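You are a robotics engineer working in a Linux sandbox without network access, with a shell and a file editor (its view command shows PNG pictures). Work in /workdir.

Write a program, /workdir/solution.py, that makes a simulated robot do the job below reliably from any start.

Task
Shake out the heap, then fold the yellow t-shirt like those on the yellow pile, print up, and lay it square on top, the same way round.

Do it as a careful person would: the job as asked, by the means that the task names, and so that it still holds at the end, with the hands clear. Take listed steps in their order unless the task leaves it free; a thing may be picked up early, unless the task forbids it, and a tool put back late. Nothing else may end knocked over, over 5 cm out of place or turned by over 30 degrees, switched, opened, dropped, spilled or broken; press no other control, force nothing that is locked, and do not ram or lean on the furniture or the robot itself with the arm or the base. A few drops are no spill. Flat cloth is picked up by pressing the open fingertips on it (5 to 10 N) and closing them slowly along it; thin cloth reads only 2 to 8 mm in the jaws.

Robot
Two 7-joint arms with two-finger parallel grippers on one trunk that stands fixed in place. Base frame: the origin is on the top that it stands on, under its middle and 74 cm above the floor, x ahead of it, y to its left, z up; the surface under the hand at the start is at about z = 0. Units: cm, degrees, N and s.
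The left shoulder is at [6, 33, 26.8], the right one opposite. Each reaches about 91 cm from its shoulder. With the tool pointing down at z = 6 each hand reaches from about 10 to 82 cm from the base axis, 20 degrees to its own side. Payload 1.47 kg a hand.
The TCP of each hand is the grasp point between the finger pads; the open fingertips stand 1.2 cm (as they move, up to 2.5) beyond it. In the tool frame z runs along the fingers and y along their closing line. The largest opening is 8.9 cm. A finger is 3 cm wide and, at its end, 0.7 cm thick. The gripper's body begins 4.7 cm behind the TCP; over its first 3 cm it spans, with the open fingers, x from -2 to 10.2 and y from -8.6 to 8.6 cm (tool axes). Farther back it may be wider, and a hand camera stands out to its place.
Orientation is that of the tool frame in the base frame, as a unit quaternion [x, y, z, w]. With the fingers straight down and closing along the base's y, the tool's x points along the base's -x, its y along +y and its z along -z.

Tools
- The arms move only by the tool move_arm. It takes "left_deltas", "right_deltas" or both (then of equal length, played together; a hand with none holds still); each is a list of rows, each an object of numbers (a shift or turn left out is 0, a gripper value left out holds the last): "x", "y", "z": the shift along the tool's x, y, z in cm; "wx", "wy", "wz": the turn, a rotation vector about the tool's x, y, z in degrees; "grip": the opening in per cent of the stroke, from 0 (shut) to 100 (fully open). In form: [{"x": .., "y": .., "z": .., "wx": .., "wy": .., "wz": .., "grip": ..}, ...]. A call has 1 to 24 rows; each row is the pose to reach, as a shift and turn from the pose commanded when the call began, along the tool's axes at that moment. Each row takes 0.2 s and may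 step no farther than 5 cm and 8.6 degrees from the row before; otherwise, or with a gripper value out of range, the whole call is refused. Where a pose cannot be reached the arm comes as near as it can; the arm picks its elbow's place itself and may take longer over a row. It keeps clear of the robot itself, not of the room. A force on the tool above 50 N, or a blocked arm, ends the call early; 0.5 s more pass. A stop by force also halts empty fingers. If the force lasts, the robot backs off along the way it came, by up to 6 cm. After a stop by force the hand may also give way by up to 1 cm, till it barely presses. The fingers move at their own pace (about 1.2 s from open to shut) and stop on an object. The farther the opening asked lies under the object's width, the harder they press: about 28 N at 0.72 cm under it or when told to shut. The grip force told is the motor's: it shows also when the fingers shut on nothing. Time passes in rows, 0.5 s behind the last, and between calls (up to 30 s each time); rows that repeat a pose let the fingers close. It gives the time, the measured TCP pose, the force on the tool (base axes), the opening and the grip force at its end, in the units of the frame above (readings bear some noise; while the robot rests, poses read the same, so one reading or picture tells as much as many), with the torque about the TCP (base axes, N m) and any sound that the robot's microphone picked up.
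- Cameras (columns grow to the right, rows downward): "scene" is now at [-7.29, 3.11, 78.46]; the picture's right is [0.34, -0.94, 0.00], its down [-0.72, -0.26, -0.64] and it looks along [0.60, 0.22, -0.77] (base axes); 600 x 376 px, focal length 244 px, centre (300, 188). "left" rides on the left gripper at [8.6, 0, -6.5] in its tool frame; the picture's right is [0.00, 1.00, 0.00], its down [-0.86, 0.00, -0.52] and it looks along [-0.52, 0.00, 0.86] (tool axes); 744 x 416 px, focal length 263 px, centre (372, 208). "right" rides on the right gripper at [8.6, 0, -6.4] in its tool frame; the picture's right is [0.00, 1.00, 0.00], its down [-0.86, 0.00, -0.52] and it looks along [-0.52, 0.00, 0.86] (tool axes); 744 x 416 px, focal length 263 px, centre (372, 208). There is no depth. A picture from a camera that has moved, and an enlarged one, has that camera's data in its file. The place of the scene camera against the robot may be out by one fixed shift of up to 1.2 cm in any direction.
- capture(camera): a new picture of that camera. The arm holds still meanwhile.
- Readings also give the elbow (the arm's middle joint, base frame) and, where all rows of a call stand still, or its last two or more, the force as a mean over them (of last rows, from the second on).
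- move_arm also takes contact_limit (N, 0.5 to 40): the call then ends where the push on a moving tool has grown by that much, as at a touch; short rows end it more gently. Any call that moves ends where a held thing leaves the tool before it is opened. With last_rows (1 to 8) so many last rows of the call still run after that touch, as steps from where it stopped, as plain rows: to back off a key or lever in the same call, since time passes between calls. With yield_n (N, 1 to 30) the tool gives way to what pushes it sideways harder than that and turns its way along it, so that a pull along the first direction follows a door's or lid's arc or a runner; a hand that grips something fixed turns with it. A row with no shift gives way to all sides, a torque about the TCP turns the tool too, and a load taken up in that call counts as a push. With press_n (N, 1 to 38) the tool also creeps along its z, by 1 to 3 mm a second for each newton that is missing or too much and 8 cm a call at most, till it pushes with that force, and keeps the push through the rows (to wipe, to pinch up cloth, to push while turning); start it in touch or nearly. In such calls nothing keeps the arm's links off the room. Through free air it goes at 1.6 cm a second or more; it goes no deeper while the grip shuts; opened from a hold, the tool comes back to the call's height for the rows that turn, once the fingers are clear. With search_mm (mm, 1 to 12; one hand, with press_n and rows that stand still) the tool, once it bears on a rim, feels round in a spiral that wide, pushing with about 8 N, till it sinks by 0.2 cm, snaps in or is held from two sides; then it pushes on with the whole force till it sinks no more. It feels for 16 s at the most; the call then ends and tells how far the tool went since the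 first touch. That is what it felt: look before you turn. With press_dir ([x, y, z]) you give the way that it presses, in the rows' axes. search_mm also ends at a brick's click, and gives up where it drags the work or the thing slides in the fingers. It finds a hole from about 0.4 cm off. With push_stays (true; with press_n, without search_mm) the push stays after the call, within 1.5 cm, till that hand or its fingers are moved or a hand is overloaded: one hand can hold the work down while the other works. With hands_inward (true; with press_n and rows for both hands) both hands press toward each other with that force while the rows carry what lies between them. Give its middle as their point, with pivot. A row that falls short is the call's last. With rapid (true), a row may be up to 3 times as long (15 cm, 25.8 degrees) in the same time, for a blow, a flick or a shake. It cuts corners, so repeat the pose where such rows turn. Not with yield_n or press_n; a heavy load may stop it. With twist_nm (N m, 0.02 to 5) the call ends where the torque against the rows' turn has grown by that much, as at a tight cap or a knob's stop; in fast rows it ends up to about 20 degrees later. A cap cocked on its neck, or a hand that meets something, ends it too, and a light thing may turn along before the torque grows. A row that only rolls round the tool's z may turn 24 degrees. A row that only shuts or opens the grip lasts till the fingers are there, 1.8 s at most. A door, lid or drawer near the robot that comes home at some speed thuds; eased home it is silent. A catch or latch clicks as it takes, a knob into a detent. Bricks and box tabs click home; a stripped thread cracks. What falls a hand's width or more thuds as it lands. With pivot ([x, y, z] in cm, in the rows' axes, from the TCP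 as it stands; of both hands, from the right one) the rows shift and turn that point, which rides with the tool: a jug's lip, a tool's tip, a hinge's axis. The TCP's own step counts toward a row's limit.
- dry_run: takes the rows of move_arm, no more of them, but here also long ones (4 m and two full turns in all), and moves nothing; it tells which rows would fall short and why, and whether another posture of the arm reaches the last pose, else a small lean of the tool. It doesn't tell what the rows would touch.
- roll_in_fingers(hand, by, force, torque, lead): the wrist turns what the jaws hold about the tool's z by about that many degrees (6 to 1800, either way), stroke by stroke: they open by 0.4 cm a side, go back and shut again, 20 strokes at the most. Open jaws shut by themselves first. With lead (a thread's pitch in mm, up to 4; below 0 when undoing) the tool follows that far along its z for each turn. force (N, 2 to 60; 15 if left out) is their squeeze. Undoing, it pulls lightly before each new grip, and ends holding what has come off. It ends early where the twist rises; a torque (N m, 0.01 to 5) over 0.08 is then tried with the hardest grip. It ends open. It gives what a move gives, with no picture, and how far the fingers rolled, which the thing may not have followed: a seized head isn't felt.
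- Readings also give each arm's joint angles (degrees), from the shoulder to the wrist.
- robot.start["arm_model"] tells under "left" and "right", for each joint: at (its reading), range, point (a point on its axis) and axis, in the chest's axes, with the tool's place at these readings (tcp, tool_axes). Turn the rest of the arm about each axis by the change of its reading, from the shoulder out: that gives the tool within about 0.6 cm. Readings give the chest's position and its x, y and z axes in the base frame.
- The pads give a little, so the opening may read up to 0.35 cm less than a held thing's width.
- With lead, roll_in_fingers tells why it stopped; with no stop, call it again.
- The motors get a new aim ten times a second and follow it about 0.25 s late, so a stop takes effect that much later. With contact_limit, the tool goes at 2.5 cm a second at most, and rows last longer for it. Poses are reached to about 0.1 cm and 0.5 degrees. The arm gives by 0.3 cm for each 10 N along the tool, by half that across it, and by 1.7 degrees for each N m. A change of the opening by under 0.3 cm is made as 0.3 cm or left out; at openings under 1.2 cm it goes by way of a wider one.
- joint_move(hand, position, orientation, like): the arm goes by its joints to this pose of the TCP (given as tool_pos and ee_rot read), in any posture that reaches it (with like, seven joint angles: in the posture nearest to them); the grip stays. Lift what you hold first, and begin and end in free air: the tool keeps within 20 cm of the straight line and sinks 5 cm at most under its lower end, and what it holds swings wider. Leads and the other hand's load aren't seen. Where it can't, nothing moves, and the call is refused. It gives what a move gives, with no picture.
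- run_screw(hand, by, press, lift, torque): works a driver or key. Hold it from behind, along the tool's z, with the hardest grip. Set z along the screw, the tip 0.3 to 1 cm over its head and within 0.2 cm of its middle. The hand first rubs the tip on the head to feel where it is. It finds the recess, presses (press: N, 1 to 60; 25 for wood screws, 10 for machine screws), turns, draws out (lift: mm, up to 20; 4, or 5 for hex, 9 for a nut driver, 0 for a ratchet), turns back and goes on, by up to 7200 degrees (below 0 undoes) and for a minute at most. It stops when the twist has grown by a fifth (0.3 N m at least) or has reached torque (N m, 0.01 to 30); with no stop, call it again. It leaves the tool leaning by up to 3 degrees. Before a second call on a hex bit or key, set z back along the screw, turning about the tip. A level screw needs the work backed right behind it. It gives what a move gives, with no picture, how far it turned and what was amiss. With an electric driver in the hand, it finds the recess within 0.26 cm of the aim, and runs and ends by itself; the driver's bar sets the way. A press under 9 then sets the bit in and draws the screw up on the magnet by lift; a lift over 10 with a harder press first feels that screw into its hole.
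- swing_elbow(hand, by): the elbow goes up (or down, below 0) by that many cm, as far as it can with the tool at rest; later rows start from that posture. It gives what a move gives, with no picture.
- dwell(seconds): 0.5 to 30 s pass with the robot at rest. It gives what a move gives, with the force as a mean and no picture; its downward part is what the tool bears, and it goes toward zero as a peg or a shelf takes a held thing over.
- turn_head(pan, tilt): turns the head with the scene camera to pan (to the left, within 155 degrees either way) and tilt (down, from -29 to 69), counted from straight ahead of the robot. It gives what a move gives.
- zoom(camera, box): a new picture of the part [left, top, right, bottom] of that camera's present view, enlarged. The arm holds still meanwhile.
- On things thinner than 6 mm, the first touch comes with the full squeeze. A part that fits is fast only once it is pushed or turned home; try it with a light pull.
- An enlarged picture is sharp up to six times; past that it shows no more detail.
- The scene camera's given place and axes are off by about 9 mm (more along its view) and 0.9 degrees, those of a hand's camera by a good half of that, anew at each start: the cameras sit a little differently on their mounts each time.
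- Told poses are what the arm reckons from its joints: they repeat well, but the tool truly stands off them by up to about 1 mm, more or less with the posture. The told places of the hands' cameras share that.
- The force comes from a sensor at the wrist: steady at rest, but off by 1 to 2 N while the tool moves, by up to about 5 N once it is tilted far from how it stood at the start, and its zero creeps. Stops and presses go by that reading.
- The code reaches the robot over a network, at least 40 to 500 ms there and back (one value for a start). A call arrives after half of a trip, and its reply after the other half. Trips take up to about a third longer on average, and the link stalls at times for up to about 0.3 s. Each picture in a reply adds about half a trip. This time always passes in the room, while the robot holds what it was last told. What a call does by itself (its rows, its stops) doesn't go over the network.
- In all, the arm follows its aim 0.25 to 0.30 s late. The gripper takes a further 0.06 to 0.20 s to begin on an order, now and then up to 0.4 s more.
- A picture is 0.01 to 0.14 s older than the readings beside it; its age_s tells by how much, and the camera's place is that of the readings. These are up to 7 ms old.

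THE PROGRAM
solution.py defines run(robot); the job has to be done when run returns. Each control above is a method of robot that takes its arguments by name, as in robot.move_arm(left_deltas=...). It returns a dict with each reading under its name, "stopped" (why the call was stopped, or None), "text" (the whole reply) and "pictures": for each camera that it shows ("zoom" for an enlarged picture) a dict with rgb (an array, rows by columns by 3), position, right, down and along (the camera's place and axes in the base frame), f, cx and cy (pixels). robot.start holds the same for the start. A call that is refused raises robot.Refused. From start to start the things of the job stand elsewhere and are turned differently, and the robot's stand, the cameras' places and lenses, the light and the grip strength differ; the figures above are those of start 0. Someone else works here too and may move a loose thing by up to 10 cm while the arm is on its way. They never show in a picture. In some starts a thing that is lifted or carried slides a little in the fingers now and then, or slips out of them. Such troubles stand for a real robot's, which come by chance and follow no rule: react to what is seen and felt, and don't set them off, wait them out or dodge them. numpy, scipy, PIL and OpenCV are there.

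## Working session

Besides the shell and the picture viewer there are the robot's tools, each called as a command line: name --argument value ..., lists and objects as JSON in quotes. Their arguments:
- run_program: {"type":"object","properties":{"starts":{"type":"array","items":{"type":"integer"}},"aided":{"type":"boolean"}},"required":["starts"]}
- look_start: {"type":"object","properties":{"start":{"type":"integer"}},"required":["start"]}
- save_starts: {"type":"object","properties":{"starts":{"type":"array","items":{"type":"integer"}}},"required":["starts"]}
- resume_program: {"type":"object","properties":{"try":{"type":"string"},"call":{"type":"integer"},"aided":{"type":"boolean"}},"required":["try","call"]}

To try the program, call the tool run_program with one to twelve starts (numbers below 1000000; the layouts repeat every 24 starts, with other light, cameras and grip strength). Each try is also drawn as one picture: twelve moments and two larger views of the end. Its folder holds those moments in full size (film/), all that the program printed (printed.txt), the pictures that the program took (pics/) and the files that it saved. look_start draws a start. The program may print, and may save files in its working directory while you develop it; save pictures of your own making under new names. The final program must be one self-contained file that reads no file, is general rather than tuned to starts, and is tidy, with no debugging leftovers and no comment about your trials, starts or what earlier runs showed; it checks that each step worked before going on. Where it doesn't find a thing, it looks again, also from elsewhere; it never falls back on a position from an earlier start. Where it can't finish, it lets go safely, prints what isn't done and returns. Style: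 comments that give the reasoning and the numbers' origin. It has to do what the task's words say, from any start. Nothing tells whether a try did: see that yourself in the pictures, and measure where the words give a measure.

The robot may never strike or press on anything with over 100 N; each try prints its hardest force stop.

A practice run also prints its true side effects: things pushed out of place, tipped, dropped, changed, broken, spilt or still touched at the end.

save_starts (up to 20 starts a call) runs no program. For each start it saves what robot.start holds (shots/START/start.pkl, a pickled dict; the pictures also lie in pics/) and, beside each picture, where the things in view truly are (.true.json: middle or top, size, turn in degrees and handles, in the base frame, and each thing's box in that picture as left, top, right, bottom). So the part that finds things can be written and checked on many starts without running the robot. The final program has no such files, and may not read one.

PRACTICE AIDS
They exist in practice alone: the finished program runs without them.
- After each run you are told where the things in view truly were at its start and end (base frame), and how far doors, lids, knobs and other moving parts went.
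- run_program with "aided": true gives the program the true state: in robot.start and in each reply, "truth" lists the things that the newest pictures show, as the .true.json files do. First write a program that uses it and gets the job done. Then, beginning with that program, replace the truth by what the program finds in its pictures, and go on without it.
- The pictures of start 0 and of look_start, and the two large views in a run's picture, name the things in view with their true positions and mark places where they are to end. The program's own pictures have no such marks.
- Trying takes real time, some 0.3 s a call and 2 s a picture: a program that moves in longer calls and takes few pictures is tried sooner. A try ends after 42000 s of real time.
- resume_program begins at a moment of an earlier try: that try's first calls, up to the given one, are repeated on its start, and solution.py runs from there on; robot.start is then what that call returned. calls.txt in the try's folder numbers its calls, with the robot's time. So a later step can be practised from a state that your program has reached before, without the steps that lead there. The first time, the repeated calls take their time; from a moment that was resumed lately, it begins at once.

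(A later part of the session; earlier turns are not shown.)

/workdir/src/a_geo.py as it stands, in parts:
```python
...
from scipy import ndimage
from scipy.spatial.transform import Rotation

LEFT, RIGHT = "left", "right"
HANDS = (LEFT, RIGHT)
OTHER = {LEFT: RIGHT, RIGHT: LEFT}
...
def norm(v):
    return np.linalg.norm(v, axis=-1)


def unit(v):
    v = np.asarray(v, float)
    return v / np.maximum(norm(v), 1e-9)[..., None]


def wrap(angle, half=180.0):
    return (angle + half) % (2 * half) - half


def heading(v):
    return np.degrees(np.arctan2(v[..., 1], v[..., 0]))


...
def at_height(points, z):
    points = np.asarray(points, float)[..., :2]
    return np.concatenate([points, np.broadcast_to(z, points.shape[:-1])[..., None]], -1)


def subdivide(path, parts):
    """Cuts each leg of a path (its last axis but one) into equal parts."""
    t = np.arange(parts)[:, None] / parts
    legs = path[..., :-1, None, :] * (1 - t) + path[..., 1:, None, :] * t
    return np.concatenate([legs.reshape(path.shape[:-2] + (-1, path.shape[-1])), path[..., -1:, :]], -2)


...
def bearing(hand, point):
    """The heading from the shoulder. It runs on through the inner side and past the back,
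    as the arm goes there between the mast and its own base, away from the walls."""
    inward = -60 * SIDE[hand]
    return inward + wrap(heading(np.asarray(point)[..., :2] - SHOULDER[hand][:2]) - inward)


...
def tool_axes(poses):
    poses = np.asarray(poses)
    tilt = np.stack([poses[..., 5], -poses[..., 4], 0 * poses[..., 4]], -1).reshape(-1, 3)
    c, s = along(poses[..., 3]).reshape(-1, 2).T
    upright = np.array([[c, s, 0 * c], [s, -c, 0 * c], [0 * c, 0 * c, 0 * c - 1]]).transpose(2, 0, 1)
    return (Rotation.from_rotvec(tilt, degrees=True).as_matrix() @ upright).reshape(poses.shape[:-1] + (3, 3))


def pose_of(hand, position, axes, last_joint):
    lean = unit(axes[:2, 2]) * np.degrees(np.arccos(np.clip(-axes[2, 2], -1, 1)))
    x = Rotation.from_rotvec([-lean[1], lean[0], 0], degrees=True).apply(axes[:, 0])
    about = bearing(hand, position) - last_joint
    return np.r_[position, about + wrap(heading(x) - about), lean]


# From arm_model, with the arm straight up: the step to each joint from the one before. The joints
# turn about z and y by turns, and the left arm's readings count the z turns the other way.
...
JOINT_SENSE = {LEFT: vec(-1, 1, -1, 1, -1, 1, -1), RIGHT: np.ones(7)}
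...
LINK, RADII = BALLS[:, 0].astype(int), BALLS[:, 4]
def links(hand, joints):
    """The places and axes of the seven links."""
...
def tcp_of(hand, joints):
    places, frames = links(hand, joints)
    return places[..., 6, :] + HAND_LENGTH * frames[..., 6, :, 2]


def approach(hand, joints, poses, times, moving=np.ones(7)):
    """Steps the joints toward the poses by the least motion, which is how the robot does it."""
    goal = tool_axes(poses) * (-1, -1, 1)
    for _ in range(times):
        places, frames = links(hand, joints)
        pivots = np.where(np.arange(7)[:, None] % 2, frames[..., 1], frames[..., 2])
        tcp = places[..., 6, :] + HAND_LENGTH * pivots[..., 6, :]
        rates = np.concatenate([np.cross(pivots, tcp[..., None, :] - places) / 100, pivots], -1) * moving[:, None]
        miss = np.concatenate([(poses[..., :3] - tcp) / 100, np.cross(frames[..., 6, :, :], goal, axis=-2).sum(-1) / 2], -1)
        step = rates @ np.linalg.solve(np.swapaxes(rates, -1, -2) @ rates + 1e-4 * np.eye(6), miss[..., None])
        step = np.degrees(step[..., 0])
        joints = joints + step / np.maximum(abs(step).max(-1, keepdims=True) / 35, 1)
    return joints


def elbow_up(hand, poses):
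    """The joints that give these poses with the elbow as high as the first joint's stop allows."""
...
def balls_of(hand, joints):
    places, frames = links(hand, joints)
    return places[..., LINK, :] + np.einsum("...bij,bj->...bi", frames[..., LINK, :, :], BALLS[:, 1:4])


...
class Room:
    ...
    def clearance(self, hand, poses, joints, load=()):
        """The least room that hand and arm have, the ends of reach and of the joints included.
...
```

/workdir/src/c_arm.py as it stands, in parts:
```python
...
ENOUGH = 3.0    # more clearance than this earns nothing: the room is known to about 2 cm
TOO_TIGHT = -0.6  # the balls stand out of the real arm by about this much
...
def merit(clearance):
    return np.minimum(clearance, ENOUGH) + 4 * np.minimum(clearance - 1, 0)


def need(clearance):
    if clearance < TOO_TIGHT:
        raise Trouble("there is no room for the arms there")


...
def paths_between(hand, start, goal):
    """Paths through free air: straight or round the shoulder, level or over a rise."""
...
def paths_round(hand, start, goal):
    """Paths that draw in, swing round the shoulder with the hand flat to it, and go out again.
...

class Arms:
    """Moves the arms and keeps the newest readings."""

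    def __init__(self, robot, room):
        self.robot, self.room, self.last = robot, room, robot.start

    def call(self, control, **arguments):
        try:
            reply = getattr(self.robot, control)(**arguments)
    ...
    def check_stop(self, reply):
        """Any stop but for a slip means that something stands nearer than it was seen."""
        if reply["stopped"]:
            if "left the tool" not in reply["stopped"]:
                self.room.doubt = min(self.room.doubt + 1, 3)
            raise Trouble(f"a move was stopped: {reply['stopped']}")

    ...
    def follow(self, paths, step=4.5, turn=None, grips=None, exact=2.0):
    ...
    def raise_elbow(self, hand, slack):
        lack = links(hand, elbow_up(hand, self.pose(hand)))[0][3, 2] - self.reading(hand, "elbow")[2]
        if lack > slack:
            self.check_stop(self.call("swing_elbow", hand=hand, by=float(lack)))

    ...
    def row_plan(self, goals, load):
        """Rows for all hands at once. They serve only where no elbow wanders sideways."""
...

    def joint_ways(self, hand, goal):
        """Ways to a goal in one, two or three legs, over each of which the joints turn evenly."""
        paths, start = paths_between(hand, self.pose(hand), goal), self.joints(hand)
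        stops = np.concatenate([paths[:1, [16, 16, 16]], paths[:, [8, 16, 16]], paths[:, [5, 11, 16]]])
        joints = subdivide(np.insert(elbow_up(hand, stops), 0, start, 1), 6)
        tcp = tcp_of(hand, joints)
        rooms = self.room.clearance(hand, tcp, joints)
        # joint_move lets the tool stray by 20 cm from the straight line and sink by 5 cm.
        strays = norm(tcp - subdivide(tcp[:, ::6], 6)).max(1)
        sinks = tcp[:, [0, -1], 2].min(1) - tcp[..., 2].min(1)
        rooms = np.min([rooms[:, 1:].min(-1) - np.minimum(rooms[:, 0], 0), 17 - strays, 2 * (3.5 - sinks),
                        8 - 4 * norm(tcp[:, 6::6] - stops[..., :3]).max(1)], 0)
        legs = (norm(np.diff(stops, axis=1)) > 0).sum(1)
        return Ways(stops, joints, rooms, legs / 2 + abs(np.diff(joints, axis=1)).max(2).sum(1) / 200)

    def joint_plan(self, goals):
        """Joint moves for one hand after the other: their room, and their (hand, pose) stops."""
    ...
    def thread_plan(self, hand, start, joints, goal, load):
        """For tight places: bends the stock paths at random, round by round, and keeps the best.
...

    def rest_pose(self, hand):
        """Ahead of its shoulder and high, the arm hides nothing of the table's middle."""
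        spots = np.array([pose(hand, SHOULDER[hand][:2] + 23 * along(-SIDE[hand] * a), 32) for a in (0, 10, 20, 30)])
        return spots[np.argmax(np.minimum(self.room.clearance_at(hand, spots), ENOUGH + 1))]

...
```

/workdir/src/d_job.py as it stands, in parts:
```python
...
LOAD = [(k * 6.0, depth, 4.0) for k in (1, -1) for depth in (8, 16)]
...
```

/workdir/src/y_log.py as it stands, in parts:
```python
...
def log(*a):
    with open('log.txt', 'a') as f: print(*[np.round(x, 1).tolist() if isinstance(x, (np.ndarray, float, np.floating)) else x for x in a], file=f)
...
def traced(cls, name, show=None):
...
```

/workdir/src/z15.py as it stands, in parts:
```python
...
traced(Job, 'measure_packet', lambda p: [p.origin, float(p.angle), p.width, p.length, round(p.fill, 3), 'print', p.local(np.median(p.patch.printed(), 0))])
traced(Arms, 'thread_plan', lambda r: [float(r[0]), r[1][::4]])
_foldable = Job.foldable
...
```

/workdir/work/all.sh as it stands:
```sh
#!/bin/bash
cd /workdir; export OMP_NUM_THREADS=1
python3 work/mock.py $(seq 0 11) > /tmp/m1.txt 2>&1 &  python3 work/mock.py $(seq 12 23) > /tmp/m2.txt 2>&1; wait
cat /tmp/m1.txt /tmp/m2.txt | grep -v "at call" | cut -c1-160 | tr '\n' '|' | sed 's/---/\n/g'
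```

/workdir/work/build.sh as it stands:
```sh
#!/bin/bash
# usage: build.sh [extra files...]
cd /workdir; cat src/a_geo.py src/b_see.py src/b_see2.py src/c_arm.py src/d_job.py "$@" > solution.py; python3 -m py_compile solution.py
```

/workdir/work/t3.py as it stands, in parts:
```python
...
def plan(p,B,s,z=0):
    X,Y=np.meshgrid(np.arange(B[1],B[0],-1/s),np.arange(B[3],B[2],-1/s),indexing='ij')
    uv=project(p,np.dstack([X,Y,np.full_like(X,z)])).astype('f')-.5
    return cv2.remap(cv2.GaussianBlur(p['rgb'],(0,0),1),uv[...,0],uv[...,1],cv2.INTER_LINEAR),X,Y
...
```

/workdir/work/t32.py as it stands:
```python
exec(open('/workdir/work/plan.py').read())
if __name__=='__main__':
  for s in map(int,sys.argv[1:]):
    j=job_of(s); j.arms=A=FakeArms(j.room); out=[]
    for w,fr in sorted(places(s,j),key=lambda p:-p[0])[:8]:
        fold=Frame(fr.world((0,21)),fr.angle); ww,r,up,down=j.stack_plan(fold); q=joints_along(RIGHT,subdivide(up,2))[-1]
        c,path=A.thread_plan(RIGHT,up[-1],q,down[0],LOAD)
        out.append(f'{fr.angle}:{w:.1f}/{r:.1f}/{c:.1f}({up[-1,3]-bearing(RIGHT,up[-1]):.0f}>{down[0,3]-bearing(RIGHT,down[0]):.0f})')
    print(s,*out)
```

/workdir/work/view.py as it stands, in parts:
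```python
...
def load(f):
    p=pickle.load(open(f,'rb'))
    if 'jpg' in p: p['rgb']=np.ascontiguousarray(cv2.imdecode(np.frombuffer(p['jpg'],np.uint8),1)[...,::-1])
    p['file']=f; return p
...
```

```bash
cd /workdir && python3 - <<'EOF'
s=open('src/c_arm.py').read()
a=s.index("    def joint_ways(self"); b=s.index("    def rest_pose(self")
new='''    def joint_plan(self, goals, load):
        """Joint moves for one hand after the other: their room, and their (hand, joints) stops."""
        plans = []
        for order in permutations(goals):
            now, rooms, moves = {hand: self.joints(hand) for hand in HANDS}, [], []
            for hand in order:
                clear, stops = joint_way(self.room, hand, now[hand], goals[hand], now[OTHER[hand]], load)
                now[hand] = stops[-1]
                rooms.append(clear)
                moves += [(hand, stop) for stop in stops]
            plans.append((min(rooms), moves))
            if min(rooms) >= ENOUGH:
                break
        return max(plans, key=lambda plan: plan[0])

    def joint_move(self, hand, joints):
        """Where the robot finds no way by its joints, the tool takes the same way in rows."""
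        path = poses_of(hand, np.linspace(self.joints(hand), joints, 7)[1:])
        try:
            reply = self.call("joint_move", hand=hand, position=path[-1, :3].tolist(),
                              orientation=Rotation.from_matrix(tool_axes(path[-1])).as_quat().tolist(),
                              like=(joints * JOINT_SENSE[hand]).tolist())
        except Trouble:
            self.follow({hand: path}, 4.0, 12.0)
            self.raise_elbow(hand, 6)
        else:
            self.check_stop(reply)

    def travel(self, goals, load=()):
        """Takes one hand or both through free air to their goals, ending with the elbows up, as
        all plans count on that: in rows, or by the joints where that leaves more room."""
        rows = self.row_plan(goals, load)
        clear, moves = self.joint_plan(goals, load) if rows.room < ENOUGH else (-99, [])
        need(max(rows.room, clear))
        if rows.room >= max(min(clear - 0.5, ENOUGH), TOO_TIGHT):
            # Fast rows cut corners, so they need room, and they would swing a load.
            step, turn = (4.0, 12.0) if load else (float(np.clip(3 * rows.room, 4.5, 10)), 20.0)
            self.follow({hand: rows.paths[hand][1:] for hand in goals}, step, turn)
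        else:
            for move in moves:
                self.joint_move(*move)

'''
s=s[:a]+new+s[b:]
s=s.replace("class Arms:",'''def joint_way(room, hand, start, goal, other, load=()):
    """A way from some joints to a pose, past the other arm, in legs over each of which the joints
    turn evenly. Gives its room and its stops. The stock ways keep the elbow up; where they are
    tight, their stops are moved at random, round by round, and the best are kept."""
    other = balls_of(OTHER[hand], other)

    def judge(stops):
        joints = subdivide(np.insert(stops, 0, start, 1), 5)
        tcp, across = tcp_of(hand, joints), links(hand, joints)[1][..., 6, :, 0]
        apart = (cdist(balls_of(hand, joints).reshape(-1, 3), other) - RADII).min(1).reshape(tcp.shape[:2] + (-1,)) - RADII
        rooms = np.minimum(room.clearance(hand, tcp, joints, load), apart.min(-1))
        rooms = rooms[:, 1:] - np.minimum(rooms[:, :1], 0)
        # joint_move lets the tool stray by 20 cm from the straight line and sink by 5 cm.
        lowest = np.minimum(tcp[:, :-1:5, 2], tcp[:, 5::5, 2]).repeat(5, 1)
        lowest = np.maximum(lowest, min(tcp[0, 0, 2], goal[2]))
        rooms = np.min([rooms, 17 - norm(tcp - subdivide(tcp[:, ::5], 5))[:, 1:], 2 * (3.5 + tcp[:, 1:, 2] - lowest)], 0)
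        turning = abs(np.diff(joints[:, ::5], axis=1)).max(2)
        costs = turning.sum(1) / 200 + (turning > 0).sum(1) / 3 + len(load) * abs(across[..., 2]).max(1) ** 2
        return rooms.min(1), merit(rooms.min(1)) + merit(rooms).mean(1) - costs

    here, last = poses_of(hand, start), elbow_up(hand, goal)
    postures = elbow_up(hand, np.r_[paths_between(hand, here, goal), paths_round(hand, here, goal)][:, [4, 5, 8, 11, 12, 16]])
    stops = np.concatenate([postures[:1, [5] * 4], *(postures[:, k] for k in ([2, 5, 5, 5], [1, 3, 5, 5], [0, 2, 4, 5]))])
    rooms, worths = judge(stops)
    ends = judge(np.array([[last] * 4]))[0], room.clearance(hand, goal, last, load)
    if rooms[worths.argmax()] < min(ENOUGH, ends[1] - 0.3):
        random = np.random.default_rng(0)
        for spread in np.geomspace(9, 1.5, 24):
            best = stops[np.argsort(-worths)[:8]]
            moved = np.repeat(best, 15, 0)
            moved[:, :3] += spread * random.normal(size=(len(moved), 3, 7)) * (random.random((len(moved), 3, 1)) < 0.5)
            stops = np.r_[best, moved]
            rooms, worths = judge(stops)
    stops = stops[worths.argmax()]
    return rooms[worths.argmax()], stops[norm(np.diff(stops, axis=0, prepend=np.inf)) > 0]


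class Arms:''',1).replace("    ends = judge(np.array([[last] * 4]))[0], room.clearance(hand, goal, last, load)\n","").replace("ends[1] - 0.3","room.clearance(hand, goal, last, load) - 0.3")
open('src/c_arm.py','w').write(s)
s=open('src/a_geo.py').read()
s=s.replace("from scipy.spatial.transform","from scipy.spatial.distance import cdist\nfrom scipy.spatial.transform")
s=s.replace('''def approach(hand''','''def poses_of(hand, joints):
    axes = links(hand, joints)[1][..., 6, :, :] * (-1, -1, 1)
    return pose_of(hand, tcp_of(hand, joints), axes, joints[..., 6])


def approach(hand''',1)
old=s[s.index("def pose_of("):s.index("# From arm_model")]
new='''def pose_of(hand, position, axes, last_joint):
    lean = unit(axes[..., :2, 2]) * np.degrees(np.arccos(np.clip(-axes[..., 2:, 2], -1, 1)))
    x = Rotation.from_rotvec(at_height(lean[..., ::-1] * (-1, 1), 0.0), degrees=True).apply(axes[..., 0].copy())
    about = bearing(hand, position) - last_joint
    return np.concatenate([position, (about + wrap(heading(x) - about))[..., None], lean], -1)


'''
s=s.replace(old,new); open('src/a_geo.py','w').write(s)
s=open('work/t32.py').read()
s=s.replace("c,path=A.thread_plan(RIGHT,up[-1],q,down[0],LOAD)","t=time.time(); c,st=joint_way(j.room,RIGHT,q,down[0],A.q[LEFT],LOAD); t=time.time()-t").replace("{c:.1f}(","{c:.1f}[{len(st)},{t:.1f}s](")
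open('work/t32.py','w').write(s)
s=open('src/z15.py').read()
s=s.replace("traced(Arms, 'thread_plan', lambda r: [float(r[0]), r[1][::4]])","traced(Arms, 'joint_plan', lambda r: [float(r[0]), len(r[1])])")
open('src/z15.py','w').write(s)
EOF
export OMP_NUM_THREADS=1; time python3 work/t32.py 1 3 4 8 21 23 0 16
```

```text
1 45:0.2/3.2/3.2[4,1.1s](89>-181) 60:-0.3/3.2/3.0[4,1.1s](96>-181) -75:-0.3/3.2/3.2[3,0.1s](-16>-181) 30:-0.4/3.0/3.1[4,1.1s](78>-181) -90:-0.8/3.2/3.2[3,0.1s](-34>-181) 15:-2.8/3.2/3.2[3,1.1s](61>-181) -105:-2.9/3.2/3.2[3,0.1s](-48>-181) 75:-3.1/3.2/3.5[4,1.1s](101>-181)
3 30:0.2/4.0/3.1[3,1.1s](78>-158) 45:0.2/3.8/3.0[3,0.1s](89>-158) -75:-0.1/3.7/3.2[3,0.1s](-13>-158) 60:-0.3/4.0/3.3[3,1.2s](96>-158) -90:-2.3/4.0/3.1[3,0.1s](-31>-158) -105:-2.8/4.0/3.6[3,0.1s](-48>-158) -60:-2.8/4.0/3.3[3,1.1s](-4>-158) -45:-3.0/3.2/4.0[3,1.2s](12>-158)
4 45:0.2/3.0/3.0[3,0.1s](89>-184) 30:0.1/3.0/3.0[3,0.1s](79>-184) -75:-0.0/3.0/3.0[4,0.1s](-13>-184) 60:-0.3/3.0/2.3[2,1.1s](96>-184) 75:-0.7/3.0/3.1[4,0.1s](102>-184) -90:-1.6/3.0/3.0[4,0.1s](-28>-184) -60:-2.5/3.0/3.0[3,0.1s](-4>-184) -105:-2.9/3.0/2.9[3,0.1s](-43>-184)
8 15:0.4/4.2/3.0[3,0.1s](61>-166) -165:0.3/5.1/3.0[4,1.2s](-144>-166) 75:0.3/3.6/3.0[4,0.1s](107>-166) -105:0.3/5.1/3.0[4,0.1s](-50>-166) 0:0.2/4.5/3.0[3,0.1s](50>-166) 45:0.2/3.8/3.0[3,0.1s](89>-166) 30:0.1/5.1/3.0[3,0.1s](79>-166) 90:0.1/4.5/3.0[4,0.1s](118>-166)
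21 45:0.2/3.8/3.2[3,1.1s](89>-180) 30:-0.1/3.0/3.1[3,0.1s](78>-180) 60:-0.3/3.3/3.1[4,0.1s](96>-180) -75:-0.6/3.8/3.4[2,1.1s](-13>-180) -90:-1.9/3.8/3.8[3,0.1s](-34>-180) -105:-2.8/3.8/3.8[3,0.1s](-48>-180) 75:-3.1/3.8/3.2[3,1.1s](101>-180) 15:-3.5/3.6/3.3[3,0.1s](65>-180)
23 30:0.3/3.6/3.1[3,0.1s](78>-150) 45:0.2/3.6/3.2[3,0.1s](89>-150) -75:-0.1/3.6/3.6[3,0.1s](-14>-150) 60:-0.3/3.6/3.2[3,1.1s](96>-150) -105:-2.2/3.6/3.6[3,1.1s](-44>-150) -90:-2.3/3.6/3.6[3,0.1s](-31>-150) -60:-2.5/3.6/3.5[3,0.1s](-4>-150) 15:-2.9/3.3/3.6[3,0.1s](65>-150)
0 -120:0.4/4.8/7.0[1,0.1s](-65>98) 15:0.4/4.2/6.7[1,0.1s](61>98) 30:0.4/4.4/6.6[1,0.1s](77>98) -105:0.4/4.8/7.0[1,0.1s](-43>98) -180:0.3/4.8/7.0[1,0.1s](-154>98) 120:0.3/4.0/6.3[1,0.1s](146>98) -165:0.3/4.8/7.0[1,0.1s](-141>98) 0:0.3/3.6/5.8[1,0.1s](53>98)
16 -90:0.2/4.0/4.5[1,0.1s](149>-44) -75:0.1/2.9/6.3[1,0.1s](-4>136) 105:-0.2/4.0/4.5[2,0.1s](-52>-44) -60:-0.7/2.4/6.3[1,0.1s](7>136) 60:-1.7/3.1/3.2[2,0.1s](-88>-44) 90:-2.0/4.0/4.1[2,0.1s](-66>-44) 75:-3.1/3.0/3.7[2,1.1s](-79>-44) 120:-3.7/4.0/4.5[2,0.1s](-39>-44)
real	0m53.642s
user	0m52.754s
sys	0m0.604s
```

```bash
cd /workdir && grep -B2 -A2 "REFUSED" runs/01[0-4]*/log.txt | sed 's/F \[[^]]*\]//g' | cut -c1-260; python3 - <<'EOF'
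import re,glob,numpy as np
E=[];Tm=[]
for f in glob.glob('/workdir/runs/014*/log.txt'):
    prev=0;q={}
    for l in open(f):
        m=re.match(r'\[\d+ t=(\S+)',l)
        if not m: continue
        t=float(m.group(1))
        js={h:np.array(eval(j)) for h,j in re.findall(r' ([LR]) \d+ \[.*? j (\[.*?\])',l)}
        k=re.search(r"'like': (\[.*?\])",l)
        if k and 'STOP' not in l:
            (h,j),=js.items(); E.append(abs(np.array(eval(k.group(1)))-j).max())
            if h in q: Tm.append((abs(j-q[h]).max(),t-prev))
        q.update(js); prev=t
print(len(E),np.percentile(E,[50,90,100])); Tm=np.array(Tm); print(np.polyfit(Tm[:,0],Tm[:,1],1), Tm[np.argsort(Tm[:,0])][::6].round(1).tolist())
EOF
```

```text
runs/014_start12/log.txt-[72 t=124.9 r=2840] move  L 7 [59.6, 22.9, 12.3, 78.2, 2.1, 9.6] w 4.0  el 3 c 7.5 j [36, 23, -24, 108, -1, 51, 92] R 7 [12.6, 22.8, 12.3, -46.0, -6.8, 6.9] w 4.0  el 7 c -0.4 j [41, 27, 44, 110, -15, 45, 137] 
runs/014_start12/log.txt-   need 0.2
runs/014_start12/log.txt:REFUSED joint_move Trouble('joint_move was refused: it found no way there; nothing moved')
runs/014_start12/log.txt-<< TROUBLE spread joint_move was refused: it found no way there; nothing moved
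runs/014_start12/log.txt-<< TROUBLE by_sleeves joint_move was refused: it found no way there; nothing moved
--
runs/014_start17/log.txt-   need 1.3
runs/014_start17/log.txt-[193 t=318.3 r=6839] join {'like': [78, -25, 0, 161, 0, 45, 31]} L 0 [12.2, 4.2, 12.0, -47.2, 0.2, 0.2] w 2.5  el 0 c 2.4 j [77, -25, 2, 160, 1, 45, 30] 
runs/014_start17/log.txt:REFUSED joint_move Trouble('joint_move was refused: it found no way there; nothing moved')
runs/014_start17/log.txt-<< TROUBLE take joint_move was refused: it found no way there; nothing moved
runs/014_start17/log.txt-<< TROUBLE fold_once joint_move was refused: it found no way there; nothing moved
87 [1. 4. 6.]
[0.00511432 3.18980763] [[29.0, 1.8], [41.0, 2.0], [51.0, 2.0], [55.0, 10.4], [58.0, 11.1], [62.0, 2.1], [74.0, 2.8], [77.0, 2.5], [83.0, 2.8], [86.0, 2.5], [91.0, 2.6], [96.0, 2.8], [121.0, 3.2], [143.0, 5.1], [160.0, 4.0]]
```

```bash
cd /workdir && work/build.sh src/y_log.py src/z15.py && time work/all.sh
```

```text
 0|end top 1|end2 top 1||   clock 257 cpu 30 swings 4 dev 6.9 worst (1.3, 'right by_hem-spre 104')|
 1|end top 1|end2 top 1||   clock 289 cpu 38 swings 31 dev 12.3 worst (-0.4, 'left by_sleeves-spre 72')|
 2|end top 1|end2 top 1||   clock 249 cpu 28 swings 4 dev 8.6 worst (0.7, 'left by_sleeves-spre 82')|
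 3|end top 1|end2 top 1||   clock 290 cpu 40 swings 33 dev 13.6 worst (-0.5, 'right by_sleeves-spre 73')|
 4|end top 1|end2 top 1||   clock 319 cpu 39 swings 35 dev 13.5 worst (1.0, 'left by_hem-take 104')|
 5|end top 1|end2 top 1||   clock 279 cpu 34 swings 5 dev 7.5 worst (2.1, 'left by_sleeves-spre 82')|
 6|end top 1|end2 top 1||   clock 254 cpu 31 swings 26 dev 12.7 worst (1.6, 'right by_sleeves-spre 71')|
 7|end top 1|end2 top 1||   clock 260 cpu 30 swings 8 dev 8.1 worst (1.2, 'right by_sleeves-spre 69')|
 8|end top 1|end2 top 1||   clock 304 cpu 38 swings 29 dev 9.3 worst (-0.4, 'right by_sleeves-spre 85')|
 9|end top 1|end2 top 1||   clock 300 cpu 32 swings 26 dev 10.3 worst (0.5, 'right by_sleeves-spre 84')|
 10|end top 1|end2 top 1||   clock 294 cpu 39 swings 37 dev 13.0 worst (0.0, 'right by_sleeves-spre 81')|
 11|end top 1|end2 top 1||   clock 260 cpu 34 swings 7 dev 6.6 worst (2.0, 'left fold_side-fold 98')|
 12|end top 1|end2 top 1||   clock 306 cpu 42 swings 34 dev 10.4 worst (0.4, 'left by_hem-take 100')|
 13|end top 1|end2 top 1||   clock 303 cpu 37 swings 24 dev 13.5 worst (0.4, 'right fold_side-fold-take 118')|
 14|end top 1|end2 top 1||   clock 266 cpu 35 swings 30 dev 12.8 worst (0.0, 'right by_sleeves-spre 72')|
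 15|end top 1|end2 top 1||   clock 295 cpu 37 swings 35 dev 12.4 worst (0.1, 'left by_hem-spre 90')|
 16|end top 1|end2 top 1||   clock 305 cpu 38 swings 14 dev 9.4 worst (-0.1, 'right by_hem-spre 110')|
 17|end top 1|end2 top 1||   clock 274 cpu 32 swings 11 dev 11.6 worst (-0.2, 'left by_hem-spre 86')|
 18|end top 1|end2 top 1||   clock 303 cpu 35 swings 19 dev 7.9 worst (1.5, 'left by_sleeves-spre 71')|
 19|end top 1|end2 top 1||   clock 293 cpu 35 swings 13 dev 10.3 worst (1.6, 'left by_sleeves-spre 83')|
 20|end top 1|end2 top 1||   clock 269 cpu 33 swings 12 dev 12.4 worst (0.5, 'right by_sleeves-spre 68')|
 21|end top 1|end2 top 1||   clock 276 cpu 34 swings 28 dev 13.6 worst (0.6, 'left by_hem-spre 85')|
 22|end top 1|end2 top 1||   clock 306 cpu 36 swings 9 dev 8.2 worst (0.8, 'right smooth 185')|
 23|end top 1|end2 top 1||   clock 301 cpu 35 swings 24 dev 13.0 worst (1.0, 'right by_hem-take 94')|
real	7m9.523s
user	13m34.291s
sys	0m5.133s
```

```bash
cd /workdir && mkdir -p old/r015 && cp src/*.py old/r015/ && grep -c . solution.py
```

```text
1463
```

run_program --starts '[0,2,7,6,9,14,11,16,19,10,21,23]' --aided true

```text
start 0: the program ran to its end; ended at 291 s after 167 calls; force stops 0; side effects: none; picture: runs/015_start0/film.png
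truly, at the start (base frame, cm): yellow t-shirt middle [51.2, 29.5, 2.2], its own corners (two of the hem, then the upper outer ends) [[47.6, 25.3, 0.3], [51.3, 30.2, 0.2], [56.8, 25.3, 0.1], [42.4, 38.1, 0.2]], the middle of its top edge [53.9, 34.7, 0.2], 22% lying open
truly, at the end (base frame, cm): yellow t-shirt middle [34.9, -6.7, 3.5], its own corners (two of the hem, then the upper outer ends) [[35.6, -1.6, 0.1], [33.9, -4.1, 0.2], [33.9, -5.2, 3.3], [30.8, -8.0, 2.3]], the middle of its top edge [35.1, -6.5, 3.6], 17% lying open; folded yellow t-shirt middle [34.1, -38.3, 3.1], turned -89.0 degrees; folded yellow t-shirt middle [34.9, -38.7, 1.0], turned -91.0 degrees
end top 9.8
end2 top 9.5

start 2: the program ran to its end; ended at 402 s after 217 calls; force stops 0; side effects: none; picture: runs/015_start2/film.png
truly, at the start (base frame, cm): yellow t-shirt middle [51.6, 27.2, 2.2], its own corners (two of the hem, then the upper outer ends) [[46.1, 26.7, 0.3], [52.2, 27.6, 0.2], [52.6, 20.2, 0.1], [51.4, 39.5, 0.2]], the middle of its top edge [57.1, 28.9, 0.2], 22% lying open
truly, at the end (base frame, cm): yellow t-shirt middle [29.0, -50.3, 5.9], its own corners (two of the hem, then the upper outer ends) [[35.6, -46.6, 5.4], [38.9, -52.8, 4.5], [33.7, -47.3, 6.5], [33.7, -54.1, 6.4]], the middle of its top edge [38.5, -45.8, 4.3], 26% lying open; folded yellow t-shirt middle [28.6, -50.0, 3.1], turned -74.0 degrees; folded yellow t-shirt middle [29.6, -49.9, 1.0], turned -75.0 degrees; pink cloth middle [59.7, -46.2, 1.5], its own corners [[52.7, -42.3, 0.1], [49.2, -48.0, 1.0], [68.9, -48.7, 0.1], [66.3, -36.3, 0.1]], 30% lying open
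truly, parts that move: window sash turns from 0 (shut) to 80 (open) degrees: 0 at the start, 0 to 0 on the way, 0 at the end
end top 9.1
heap sleeves hem side side stack

start 7: the program ran to its end; ended at 298 s after 185 calls; force stops 0; side effects: none; picture: runs/015_start7/film.png
truly, at the start (base frame, cm): yellow t-shirt middle [47.3, 28.1, 2.2], its own corners (two of the hem, then the upper outer ends) [[41.7, 27.8, 0.3], [47.9, 28.5, 0.2], [48.1, 21.1, 0.1], [47.4, 40.4, 0.2]], the middle of its top edge [52.8, 29.7, 0.2], 22% lying open
truly, at the end (base frame, cm): yellow t-shirt middle [35.4, -7.0, 3.8], its own corners (two of the hem, then the upper outer ends) [[31.0, -3.9, 0.1], [36.7, -3.4, 0.1], [32.6, -6.9, 3.7], [35.6, -1.8, 5.1]], the middle of its top edge [34.7, -3.4, 2.9], 16% lying open; folded yellow t-shirt middle [22.9, -53.0, 3.1], turned -94.0 degrees; folded yellow t-shirt middle [23.7, -53.8, 1.0], turned -95.0 degrees; pink cloth middle [54.7, -51.2, 1.5], its own corners [[47.7, -47.3, 0.1], [44.2, -53.0, 1.0], [63.9, -53.7, 0.1], [61.3, -41.3, 0.1]], 30% lying open
end top 9.1
end2 top 7.9

start 6: the program ran to its end; ended at 292 s after 143 calls; force stops 0; side effects: none; picture: runs/015_start6/film.png
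truly, at the start (base frame, cm): yellow t-shirt middle [46.5, 0.1, 2.2], its own corners (two of the hem, then the upper outer ends) [[41.6, 2.8, 0.3], [47.2, 0.1, 0.2], [43.5, -6.2, 0.1], [53.1, 10.5, 0.2]], the middle of its top edge [52.1, -1.5, 0.2], 22% lying open
truly, at the end (base frame, cm): yellow t-shirt middle [37.8, -9.5, 0.9], its own corners (two of the hem, then the upper outer ends) [[57.0, 11.4, 0.9], [32.3, 1.9, 0.1], [34.1, -30.9, 1.9], [25.0, 3.0, 0.7]], the middle of its top edge [27.9, -22.5, 0.2], 52% lying open
failed: RuntimeError('too long')
heap

start 9: the program ran to its end; ended at 336 s after 204 calls; force stops 0; side effects: none; picture: runs/015_start9/film.png
truly, at the start (base frame, cm): yellow t-shirt middle [48.8, 0.5, 2.2], its own corners (two of the hem, then the upper outer ends) [[43.2, 0.2, 0.3], [49.4, 0.9, 0.2], [49.6, -6.5, 0.1], [48.9, 12.8, 0.2]], the middle of its top edge [54.4, 2.1, 0.2], 22% lying open
truly, at the end (base frame, cm): yellow t-shirt middle [35.3, -5.0, 3.7], its own corners (two of the hem, then the upper outer ends) [[32.8, -6.2, 0.7], [32.7, -4.6, 0.1], [27.4, -12.3, 0.1], [32.7, -5.7, 2.1]], the middle of its top edge [31.8, -10.6, 0.2], 17% lying open
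truly, parts that move: window sash turns from 0 (shut) to 80 (open) degrees: 0 at the start, 0 to 0 on the way, 0 at the end
end top 8.6
end2 top 8.4

start 14: the program ran to its end; ended at 385 s after 197 calls; force stops 0; side effects: none; picture: runs/015_start14/film.png
truly, at the start (base frame, cm): yellow t-shirt middle [47.9, 12.3, 2.2], its own corners (two of the hem, then the upper outer ends) [[42.9, 15.0, 0.3], [48.6, 12.4, 0.2], [44.9, 6.0, 0.1], [54.3, 22.8, 0.2]], the middle of its top edge [53.4, 10.8, 0.2], 22% lying open
truly, at the end (base frame, cm): yellow t-shirt middle [35.2, -4.2, 3.3], its own corners (two of the hem, then the upper outer ends) [[37.7, -9.9, 0.4], [35.2, -9.2, 0.1], [34.5, -6.4, 0.9], [30.8, -11.2, 1.2]], the middle of its top edge [33.0, -14.1, 1.9], 20% lying open
truly, parts that move: window sash turns from 0 (shut) to 80 (open) degrees: 0 at the start, 0 to 0 on the way, 0 at the end
end top 10.0
end2 top 9.8

start 11: the program ran to its end; ended at 318 s after 194 calls; force stops 0; side effects: none; picture: runs/015_start11/film.png
truly, at the start (base frame, cm): yellow t-shirt middle [52.1, 34.9, 2.2], its own corners (two of the hem, then the upper outer ends) [[47.4, 31.9, 0.3], [52.4, 35.5, 0.2], [56.2, 29.2, 0.1], [46.1, 45.7, 0.2]], the middle of its top edge [56.2, 39.0, 0.2], 22% lying open
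truly, at the end (base frame, cm): yellow t-shirt middle [35.5, -6.5, 4.0], its own corners (two of the hem, then the upper outer ends) [[29.6, -5.7, 0.2], [35.2, -5.6, 0.2], [36.5, -7.4, 5.5], [34.8, -3.8, 3.7]], the middle of its top edge [34.7, -4.9, 3.8], 15% lying open; folded yellow t-shirt middle [31.5, -49.2, 3.1], turned -89.0 degrees; folded yellow t-shirt middle [32.4, -49.6, 1.0], turned -90.0 degrees
end top 8.3
end2 top 7.3

start 16: the program ran to its end; ended at 259 s after 115 calls; force stops 0; side effects: none; picture: runs/015_start16/film.png
truly, at the start (base frame, cm): yellow t-shirt middle [38.4, 22.8, 2.2], its own corners (two of the hem, then the upper outer ends) [[34.7, 18.7, 0.3], [38.5, 23.5, 0.2], [43.9, 18.5, 0.1], [29.7, 31.6, 0.2]], the middle of its top edge [41.2, 27.9, 0.2], 22% lying open
truly, at the end (base frame, cm): yellow t-shirt middle [33.2, -4.0, 2.5], its own corners (two of the hem, then the upper outer ends) [[33.2, -7.2, 1.5], [35.5, -6.3, 8.4], [24.9, -12.0, 2.2], [29.4, 15.5, 0.7]], the middle of its top edge [39.4, -5.2, 1.1], 24% lying open; pink cloth middle [44.7, -51.2, 1.5], its own corners [[37.7, -47.3, 0.1], [34.2, -53.0, 1.0], [53.9, -53.7, 0.1], [51.3, -41.3, 0.1]], 30% lying open; folded yellow t-shirt middle [12.6, -56.8, 3.1], turned -94.0 degrees; folded yellow t-shirt middle [13.3, -57.6, 1.0], turned -95.0 degrees
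trying again: a move was stopped: stopped in row 3 (left hand): the held thing left the tool; the commanded pose is now the measured one
failed: RuntimeError('too long')

start 19: the program ran to its end; ended at 442 s after 203 calls; force stops 0; side effects: none; picture: runs/015_start19/film.png
truly, at the start (base frame, cm): yellow t-shirt middle [45.9, 18.8, 2.2], its own corners (two of the hem, then the upper outer ends) [[40.9, 16.4, 0.3], [46.3, 19.4, 0.2], [49.3, 12.6, 0.1], [41.3, 30.2, 0.2]], the middle of its top edge [50.4, 22.4, 0.2], 22% lying open
truly, at the end (base frame, cm): yellow t-shirt middle [32.2, -60.9, 5.7], its own corners (two of the hem, then the upper outer ends) [[39.6, -57.0, 5.1], [43.6, -64.8, 5.3], [41.2, -59.0, 5.2], [37.7, -62.2, 6.4]], the middle of its top edge [42.6, -59.3, 6.2], 26% lying open; folded yellow t-shirt middle [31.7, -61.5, 3.1], turned -83.0 degrees; folded yellow t-shirt middle [32.8, -61.4, 1.0], turned -84.0 degrees; pink cloth middle [59.7, -56.2, 1.5], its own corners [[52.7, -52.3, 0.1], [49.0, -57.9, 0.9], [68.9, -58.7, 0.1], [66.3, -46.3, 0.1]], 30% lying open
truly, parts that move: window sash turns from 0 (shut) to 80 (open) degrees: 0 at the start, 0 to 0 on the way, 0 at the end
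end top 9.5
heap sleeves hem hem hem sleeves side side across stack

start 10: the program ran to its end; ended at 282 s after 135 calls; force stops 0; side effects: none; picture: runs/015_start10/film.png
truly, at the start (base frame, cm): yellow t-shirt middle [46.3, -3.6, 2.2], its own corners (two of the hem, then the upper outer ends) [[41.5, -0.8, 0.3], [47.0, -3.6, 0.2], [43.0, -9.8, 0.1], [53.3, 6.5, 0.2]], the middle of its top edge [51.8, -5.4, 0.2], 22% lying open
truly, at the end (base frame, cm): yellow t-shirt middle [42.7, -5.6, 1.3], its own corners (two of the hem, then the upper outer ends) [[32.1, -29.7, 1.8], [37.7, -4.5, 0.5], [57.4, 12.4, 0.7], [29.5, -0.3, 1.0]], the middle of its top edge [52.4, 5.5, 0.2], 32% lying open
failed: RuntimeError('too long')
heap

start 21: the program ran to its end; ended at 379 s after 186 calls; force stops 0; side effects: none; picture: runs/015_start21/film.png
truly, at the start (base frame, cm): yellow t-shirt middle [44.4, -4.0, 2.2], its own corners (two of the hem, then the upper outer ends) [[38.9, -3.2, 0.3], [45.1, -3.8, 0.2], [43.8, -11.0, 0.1], [47.0, 8.0, 0.2]], the middle of its top edge [50.2, -3.6, 0.2], 22% lying open
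truly, at the end (base frame, cm): yellow t-shirt middle [-26.6, -48.2, 5.7], its own corners (two of the hem, then the upper outer ends) [[-16.8, -56.2, 3.9], [-25.7, -56.1, 5.1], [-25.6, -54.8, 5.4], [-19.5, -47.8, 4.7]], the middle of its top edge [-23.8, -57.8, 4.3], 27% lying open; folded yellow t-shirt middle [-26.3, -46.1, 3.1], turned -136.0 degrees; folded yellow t-shirt middle [-26.2, -47.1, 1.0], turned -138.0 degrees
truly, parts that move: window sash turns from 0 (shut) to 80 (open) degrees: 0 at the start, 0 to 0 on the way, 0 at the end
end top 9.0
end2 top 8.7
heap sleeves hem side side across stack

start 23: the program ran to its end; ended at 397 s after 192 calls; force stops 0; side effects: none; picture: runs/015_start23/film.png
truly, at the start (base frame, cm): yellow t-shirt middle [37.8, 2.5, 2.2], its own corners (two of the hem, then the upper outer ends) [[32.6, 4.6, 0.3], [38.5, 2.6, 0.2], [35.4, -4.1, 0.1], [43.2, 13.5, 0.2]], the middle of its top edge [43.4, 1.5, 0.2], 22% lying open
truly, at the end (base frame, cm): yellow t-shirt middle [-31.0, -41.1, 5.6], its own corners (two of the hem, then the upper outer ends) [[-21.5, -43.3, 5.1], [-24.2, -51.0, 3.9], [-24.3, -49.8, 4.7], [-28.4, -45.0, 6.2]], the middle of its top edge [-21.8, -44.8, 5.1], 28% lying open; folded yellow t-shirt middle [-31.7, -39.6, 3.1], turned -120.0 degrees; folded yellow t-shirt middle [-30.9, -40.1, 1.0], turned -121.0 degrees
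end top 9.0
end2 top 8.4
heap diagonal sleeves hem side side across stack
```

```bash
cd /workdir && for s in 0 2 7 6 9 14 11 16 19 10 21 23; do echo "== $s $(head -1 runs/015_start$s/log.txt | cut -c1-120)"; grep -h "^DONE\|^RESULT\|TROUBLE" runs/015_start$s/log.txt | cut -c1-330; done; cat work/t19.py
```

```text
== 0 layout 0 {'direct': True, 'bite_opening': 45, 'overhang': 2.0, 'sweep': 1.5}
DONE ['heap', 'sleeves', 'side', 'side', 'stack']
RESULT end corners [[-5.3, -10.9], [7.4, -11.7], [10.0, 7.8], [-10.1, 11.1]] own [[-9.9, 9.2], [-0.3, 5.2], [-0.8, 5.7], [-4.3, 12.5]] neck [-0.7, 10.2] top 9.8 open 0.3 pile err [-0.7, 0.2] -1.0
RESULT end2 corners [[-5.5, -10.8], [7.4, -11.7], [10.3, 7.9], [-10.6, 11.0]] own [[-9.9, 9.3], [-0.1, 5.1], [-0.6, 5.6], [-4.2, 12.5]] neck [-0.6, 10.2] top 9.5 open 0.3 pile err [-0.7, 0.2] -1.0
== 2 layout 2 {'direct': True, 'bite_opening': 70, 'overhang': 2.0, 'sweep': 1.5}
DONE ['heap', 'sleeves', 'hem', 'side', 'side', 'stack']
RESULT end corners [[-9.0, 10.6], [-6.6, -10.7], [8.9, -7.4], [8.6, 10.5]] own [[-1.3, 7.7], [5.5, 9.1], [-1.2, 5.6], [5.3, 3.8]] neck [-1.3, 10.7] top 9.1 open 0.3 pile err [0.6, 0.5] -0.2
== 7 layout 7 {'direct': True, 'bite_opening': 100, 'overhang': 2.0, 'sweep': 1.5, 'roll': 30}
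DONE ['heap', 'sleeves', 'hem', 'side', 'side', 'stack']
RESULT end corners [[-7.7, -8.5], [9.1, -10.1], [9.7, 7.9], [-5.1, 12.7]] own [[-3.9, 13.0], [7.2, 8.5], [-1.0, 4.4], [4.5, 3.1]] neck [2.6, 9.2] top 9.1 open 0.2 pile err [0.9, -0.0] -0.2
RESULT end2 corners [[-7.7, -8.5], [9.1, -10.1], [11.0, 7.9], [-5.4, 12.7]] own [[-4.3, 12.9], [8.3, 8.5], [-1.0, 4.4], [4.7, 3.1]] neck [3.0, 9.1] top 7.9 open 0.3 pile err [0.9, -0.0] -0.2
== 6 layout 6 {'direct': True, 'bite_opening': 45, 'overhang': 5.0, 'sweep': 0.0, 'roll': 30}
== 9 layout 9 {'direct': True, 'bite_opening': 70, 'overhang': 0.0, 'sweep': 2.2, 'lay_step': 4.5}
DONE ['heap', 'sleeves', 'hem', 'side', 'side', 'stack']
RESULT end corners [[-13.0, 5.8], [-2.4, -11.9], [10.0, -1.0], [8.4, 11.2]] own [[-1.3, 6.7], [8.7, 4.9], [7.8, 11.2], [-5.2, 12.0]] neck [-0.1, 9.5] top 8.6 open 0.3 pile err [0.1, -0.2] 0.4
RESULT end2 corners [[-13.1, 5.9], [-2.7, -11.7], [10.0, -1.0], [7.7, 11.7]] own [[-1.3, 6.7], [8.5, 5.0], [7.1, 11.6], [-5.7, 12.2]] neck [-0.6, 9.8] top 8.4 open 0.3 pile err [0.1, -0.2] 0.4
== 14 layout 14 {'direct': True, 'bite_opening': 100, 'overhang': 5.0, 'sweep': 1.5}
DONE ['heap', 'sleeves', 'hem', 'side', 'side', 'stack']
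RESULT end corners [[-6.5, -7.6], [8.0, -9.6], [11.5, 8.4], [-5.9, 10.7]] own [[-5.9, 10.7], [5.3, 7.8], [-2.7, 3.3], [2.8, 7.8]] neck [3.6, 9.6] top 10.0 open 0.2 pile err [1.2, -0.4] 1.3
RESULT end2 corners [[-6.7, -7.4], [8.0, -9.6], [11.9, 8.3], [-6.0, 10.8]] own [[-6.0, 10.8], [5.4, 7.8], [-2.6, 3.2], [2.9, 8.0]] neck [5.0, 9.6] top 9.8 open 0.3 pile err [1.2, -0.4] 1.3
== 11 layout 11 {'bite_opening': 45, 'overhang': 2.0, 'sweep': 1.5, 'half_stretch': 0.0}
DONE ['heap', 'sleeves', 'hem', 'side', 'side', 'across', 'stack']
RESULT end corners [[-9.0, -10.1], [8.6, -10.3], [12.0, 8.4], [-8.7, 10.2]] own [[-2.7, 8.6], [4.1, 7.7], [-0.3, 5.4], [2.2, 6.0]] neck [1.1, 10.6] top 8.3 open 0.3 pile err [0.2, -0.1] -1.3
RESULT end2 corners [[-8.8, -10.1], [8.8, -10.2], [12.3, 8.7], [-9.0, 10.1]] own [[-3.0, 8.7], [4.3, 7.8], [-0.1, 5.2], [2.2, 6.2]] neck [0.9, 10.9] top 7.3 open 0.3 pile err [0.2, -0.1] -0.3
== 16 layout 16 {'bite_opening': 35, 'overhang': 5.0, 'sweep': 0.0, 'half_stretch': 0.0}
<< TROUBLE spread a move was stopped: stopped in row 3 (left hand): the held thing left the tool; the commanded pose is now the measured one
<< TROUBLE by_hem a move was stopped: stopped in row 3 (left hand): the held thing left the tool; the commanded pose is now the measured one
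== 19 layout 19 {'bite_opening': 65, 'overhang': 5.0, 'sweep': 1.5}
DONE ['heap', 'sleeves', 'hem', 'hem', 'hem', 'sleeves', 'side', 'side', 'across', 'stack']
RESULT end corners [[-10.7, 8.5], [-8.8, -10.7], [8.5, -7.2], [5.9, 11.9]] own [[-3.5, 8.4], [4.7, 11.4], [-1.3, 9.7], [1.4, 5.9]] neck [-0.9, 11.1] top 9.5 open 0.3 pile err [-0.2, 0.2] -1.4
== 10 layout 10 {'bite_opening': 45, 'overhang': 2.0, 'sweep': 2.2, 'roll': 30}
== 21 layout 21 {'bite_opening': 35, 'overhang': 2.0, 'sweep': 1.5, 'lay_step': 4.5}
DONE ['heap', 'sleeves', 'hem', 'side', 'side', 'across', 'stack']
RESULT end corners [[-6.8, -3.6], [6.8, -11.6], [12.4, 5.0], [-5.5, 12.7]] own [[0.5, 13.4], [6.0, 7.4], [5.0, 6.6], [-3.6, 6.1]] neck [5.8, 9.9] top 9.0 open 0.3 pile err [1.2, -1.0] 0.7
RESULT end2 corners [[-6.9, -3.4], [6.7, -11.5], [13.1, 4.9], [-5.5, 12.8]] own [[0.2, 13.9], [6.5, 7.6], [5.5, 6.7], [-3.7, 5.9]] neck [6.3, 10.2] top 8.7 open 0.3 pile err [1.2, -1.0] 0.7
== 23 layout 23 {'bite_opening': 65, 'overhang': 5.0, 'sweep': 0.0, 'roll': 30, 'half_stretch': 0.0}
DONE ['heap', 'diagonal', 'sleeves', 'hem', 'side', 'side', 'across', 'stack']
RESULT end corners [[-10.8, 9.0], [-7.5, -8.7], [9.0, -4.7], [12.0, 10.5]] own [[-2.0, 10.6], [6.3, 12.2], [4.6, 11.4], [2.8, 5.5]] neck [-0.6, 11.2] top 9.0 open 0.3 pile err [0.1, -1.2] -0.3
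RESULT end2 corners [[-10.8, 9.0], [-6.5, -9.5], [9.1, -4.8], [12.2, 10.5]] own [[-1.9, 10.7], [6.1, 12.2], [5.1, 11.5], [3.0, 5.6]] neck [-0.4, 11.2] top 8.4 open 0.3 pile err [0.1, -1.2] -0.3
"""pictures of one start from the first fold on; args: run start [regex]"""
exec(open('/workdir/work/view.py').read())
r=int(sys.argv[1]); ims=[];L=[]; pat=sys.argv[2]
for s in sys.argv[3:]:
    d=f'/workdir/runs/{r:03d}_start{s}'
    for f in sorted(glob.glob(d+'/p*.pkl')):
        if re.search(pat,os.path.basename(f)):
            p=load(f); ims.append(cv2.resize(bgr(p),(int(os.environ.get('W',480)),int(int(os.environ.get('W',480))*0.625)),interpolation=cv2.INTER_AREA)); L.append(f'{s}:{p["call"]} '+os.path.basename(f)[5:-4])
print(len(ims)); sheet(ims,'work/a.png',int(os.environ.get('N',4)),None,L)
```

```bash
cd /workdir && ls runs/015_start11/*.pkl | sed 's/.*\///' | tr '\n' ' ' && W=560 N=3 python3 work/t19.py 15 'end-look_right' 0 2 7 9 14 11 19 21 23
```

```text
p001_survey_left.pkl p002_survey_right.pkl p003_survey_scene.pkl p004_survey_scene.pkl p005_survey_scene.pkl p006_survey-meas-look_right.pkl p007_-look_scene.pkl p008_-look_zoom.pkl p009_shake_out-look_left.pkl p010_shake_out-trai-take_left.pkl p011_shake_out-trai-look_scene.pkl p012_shake_out-trai-look_zoom.pkl p013_shake_out-trai-take_right.pkl p014_shake_out-trai-look_scene.pkl p015_shake_out-trai-look_zoom.pkl p016_shake_out-take_left.pkl p017_-look_scene.pkl p018_-look_zoom.pkl p019_by_sleeves-take_left.pkl p020_by_sleeves-take_right.pkl p021_-look_scene.pkl p022_-look_zoom.pkl p023_by_hem-take_left.pkl p024_by_hem-take_right.pkl p025_-look_scene.pkl p026_-look_zoom.pkl p027_fold_side-fold-take_left.pkl p028_fold_side-fold-take_right.pkl p029_-look_scene.pkl p030_-look_zoom.pkl p031_fold_side-fold-take_left.pkl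 p032_fold_side-fold-take_right.pkl p033_-look_scene.pkl p034_-look_zoom.pkl p035_-meas-look_right.pkl p036_fold_across-fold-take_left.pkl p037_fold_across-fold-take_right.pkl p038_fold_across-meas-look_right.pkl p039_stack-take_right.pkl p040_lifted_right.pkl p041_lifted_scene.pkl p042_lifted_zoom.pkl p043_over_right.pkl p044_over_scene.pkl p045_over_zoom.pkl p046_laid_right.pkl p047_laid_scene.pkl p048_laid_zoom.pkl p049_end-look_right.pkl p050_end_right.pkl p051_end_scene.pkl p052_end_zoom.pkl p053_smoothing_right.pkl p054_smoothing_scene.pkl p055_smoothing_zoom.pkl p056_end2-look_right.pkl p057_end2_right.pkl p058_end2_scene.pkl p059_end2_zoom.pkl p060_end2-look_scene.pkl p061_end2-look_scene.pkl p062_end2-look_scene.pkl p063_end2-look_scene.pkl p064_end2-look_scene.pkl p065_end2-look_scene.pkl p066_end2-look_scene.pkl p067_fetched-look_scene.pkl p068_fetched-look_zoom.pkl 9
```

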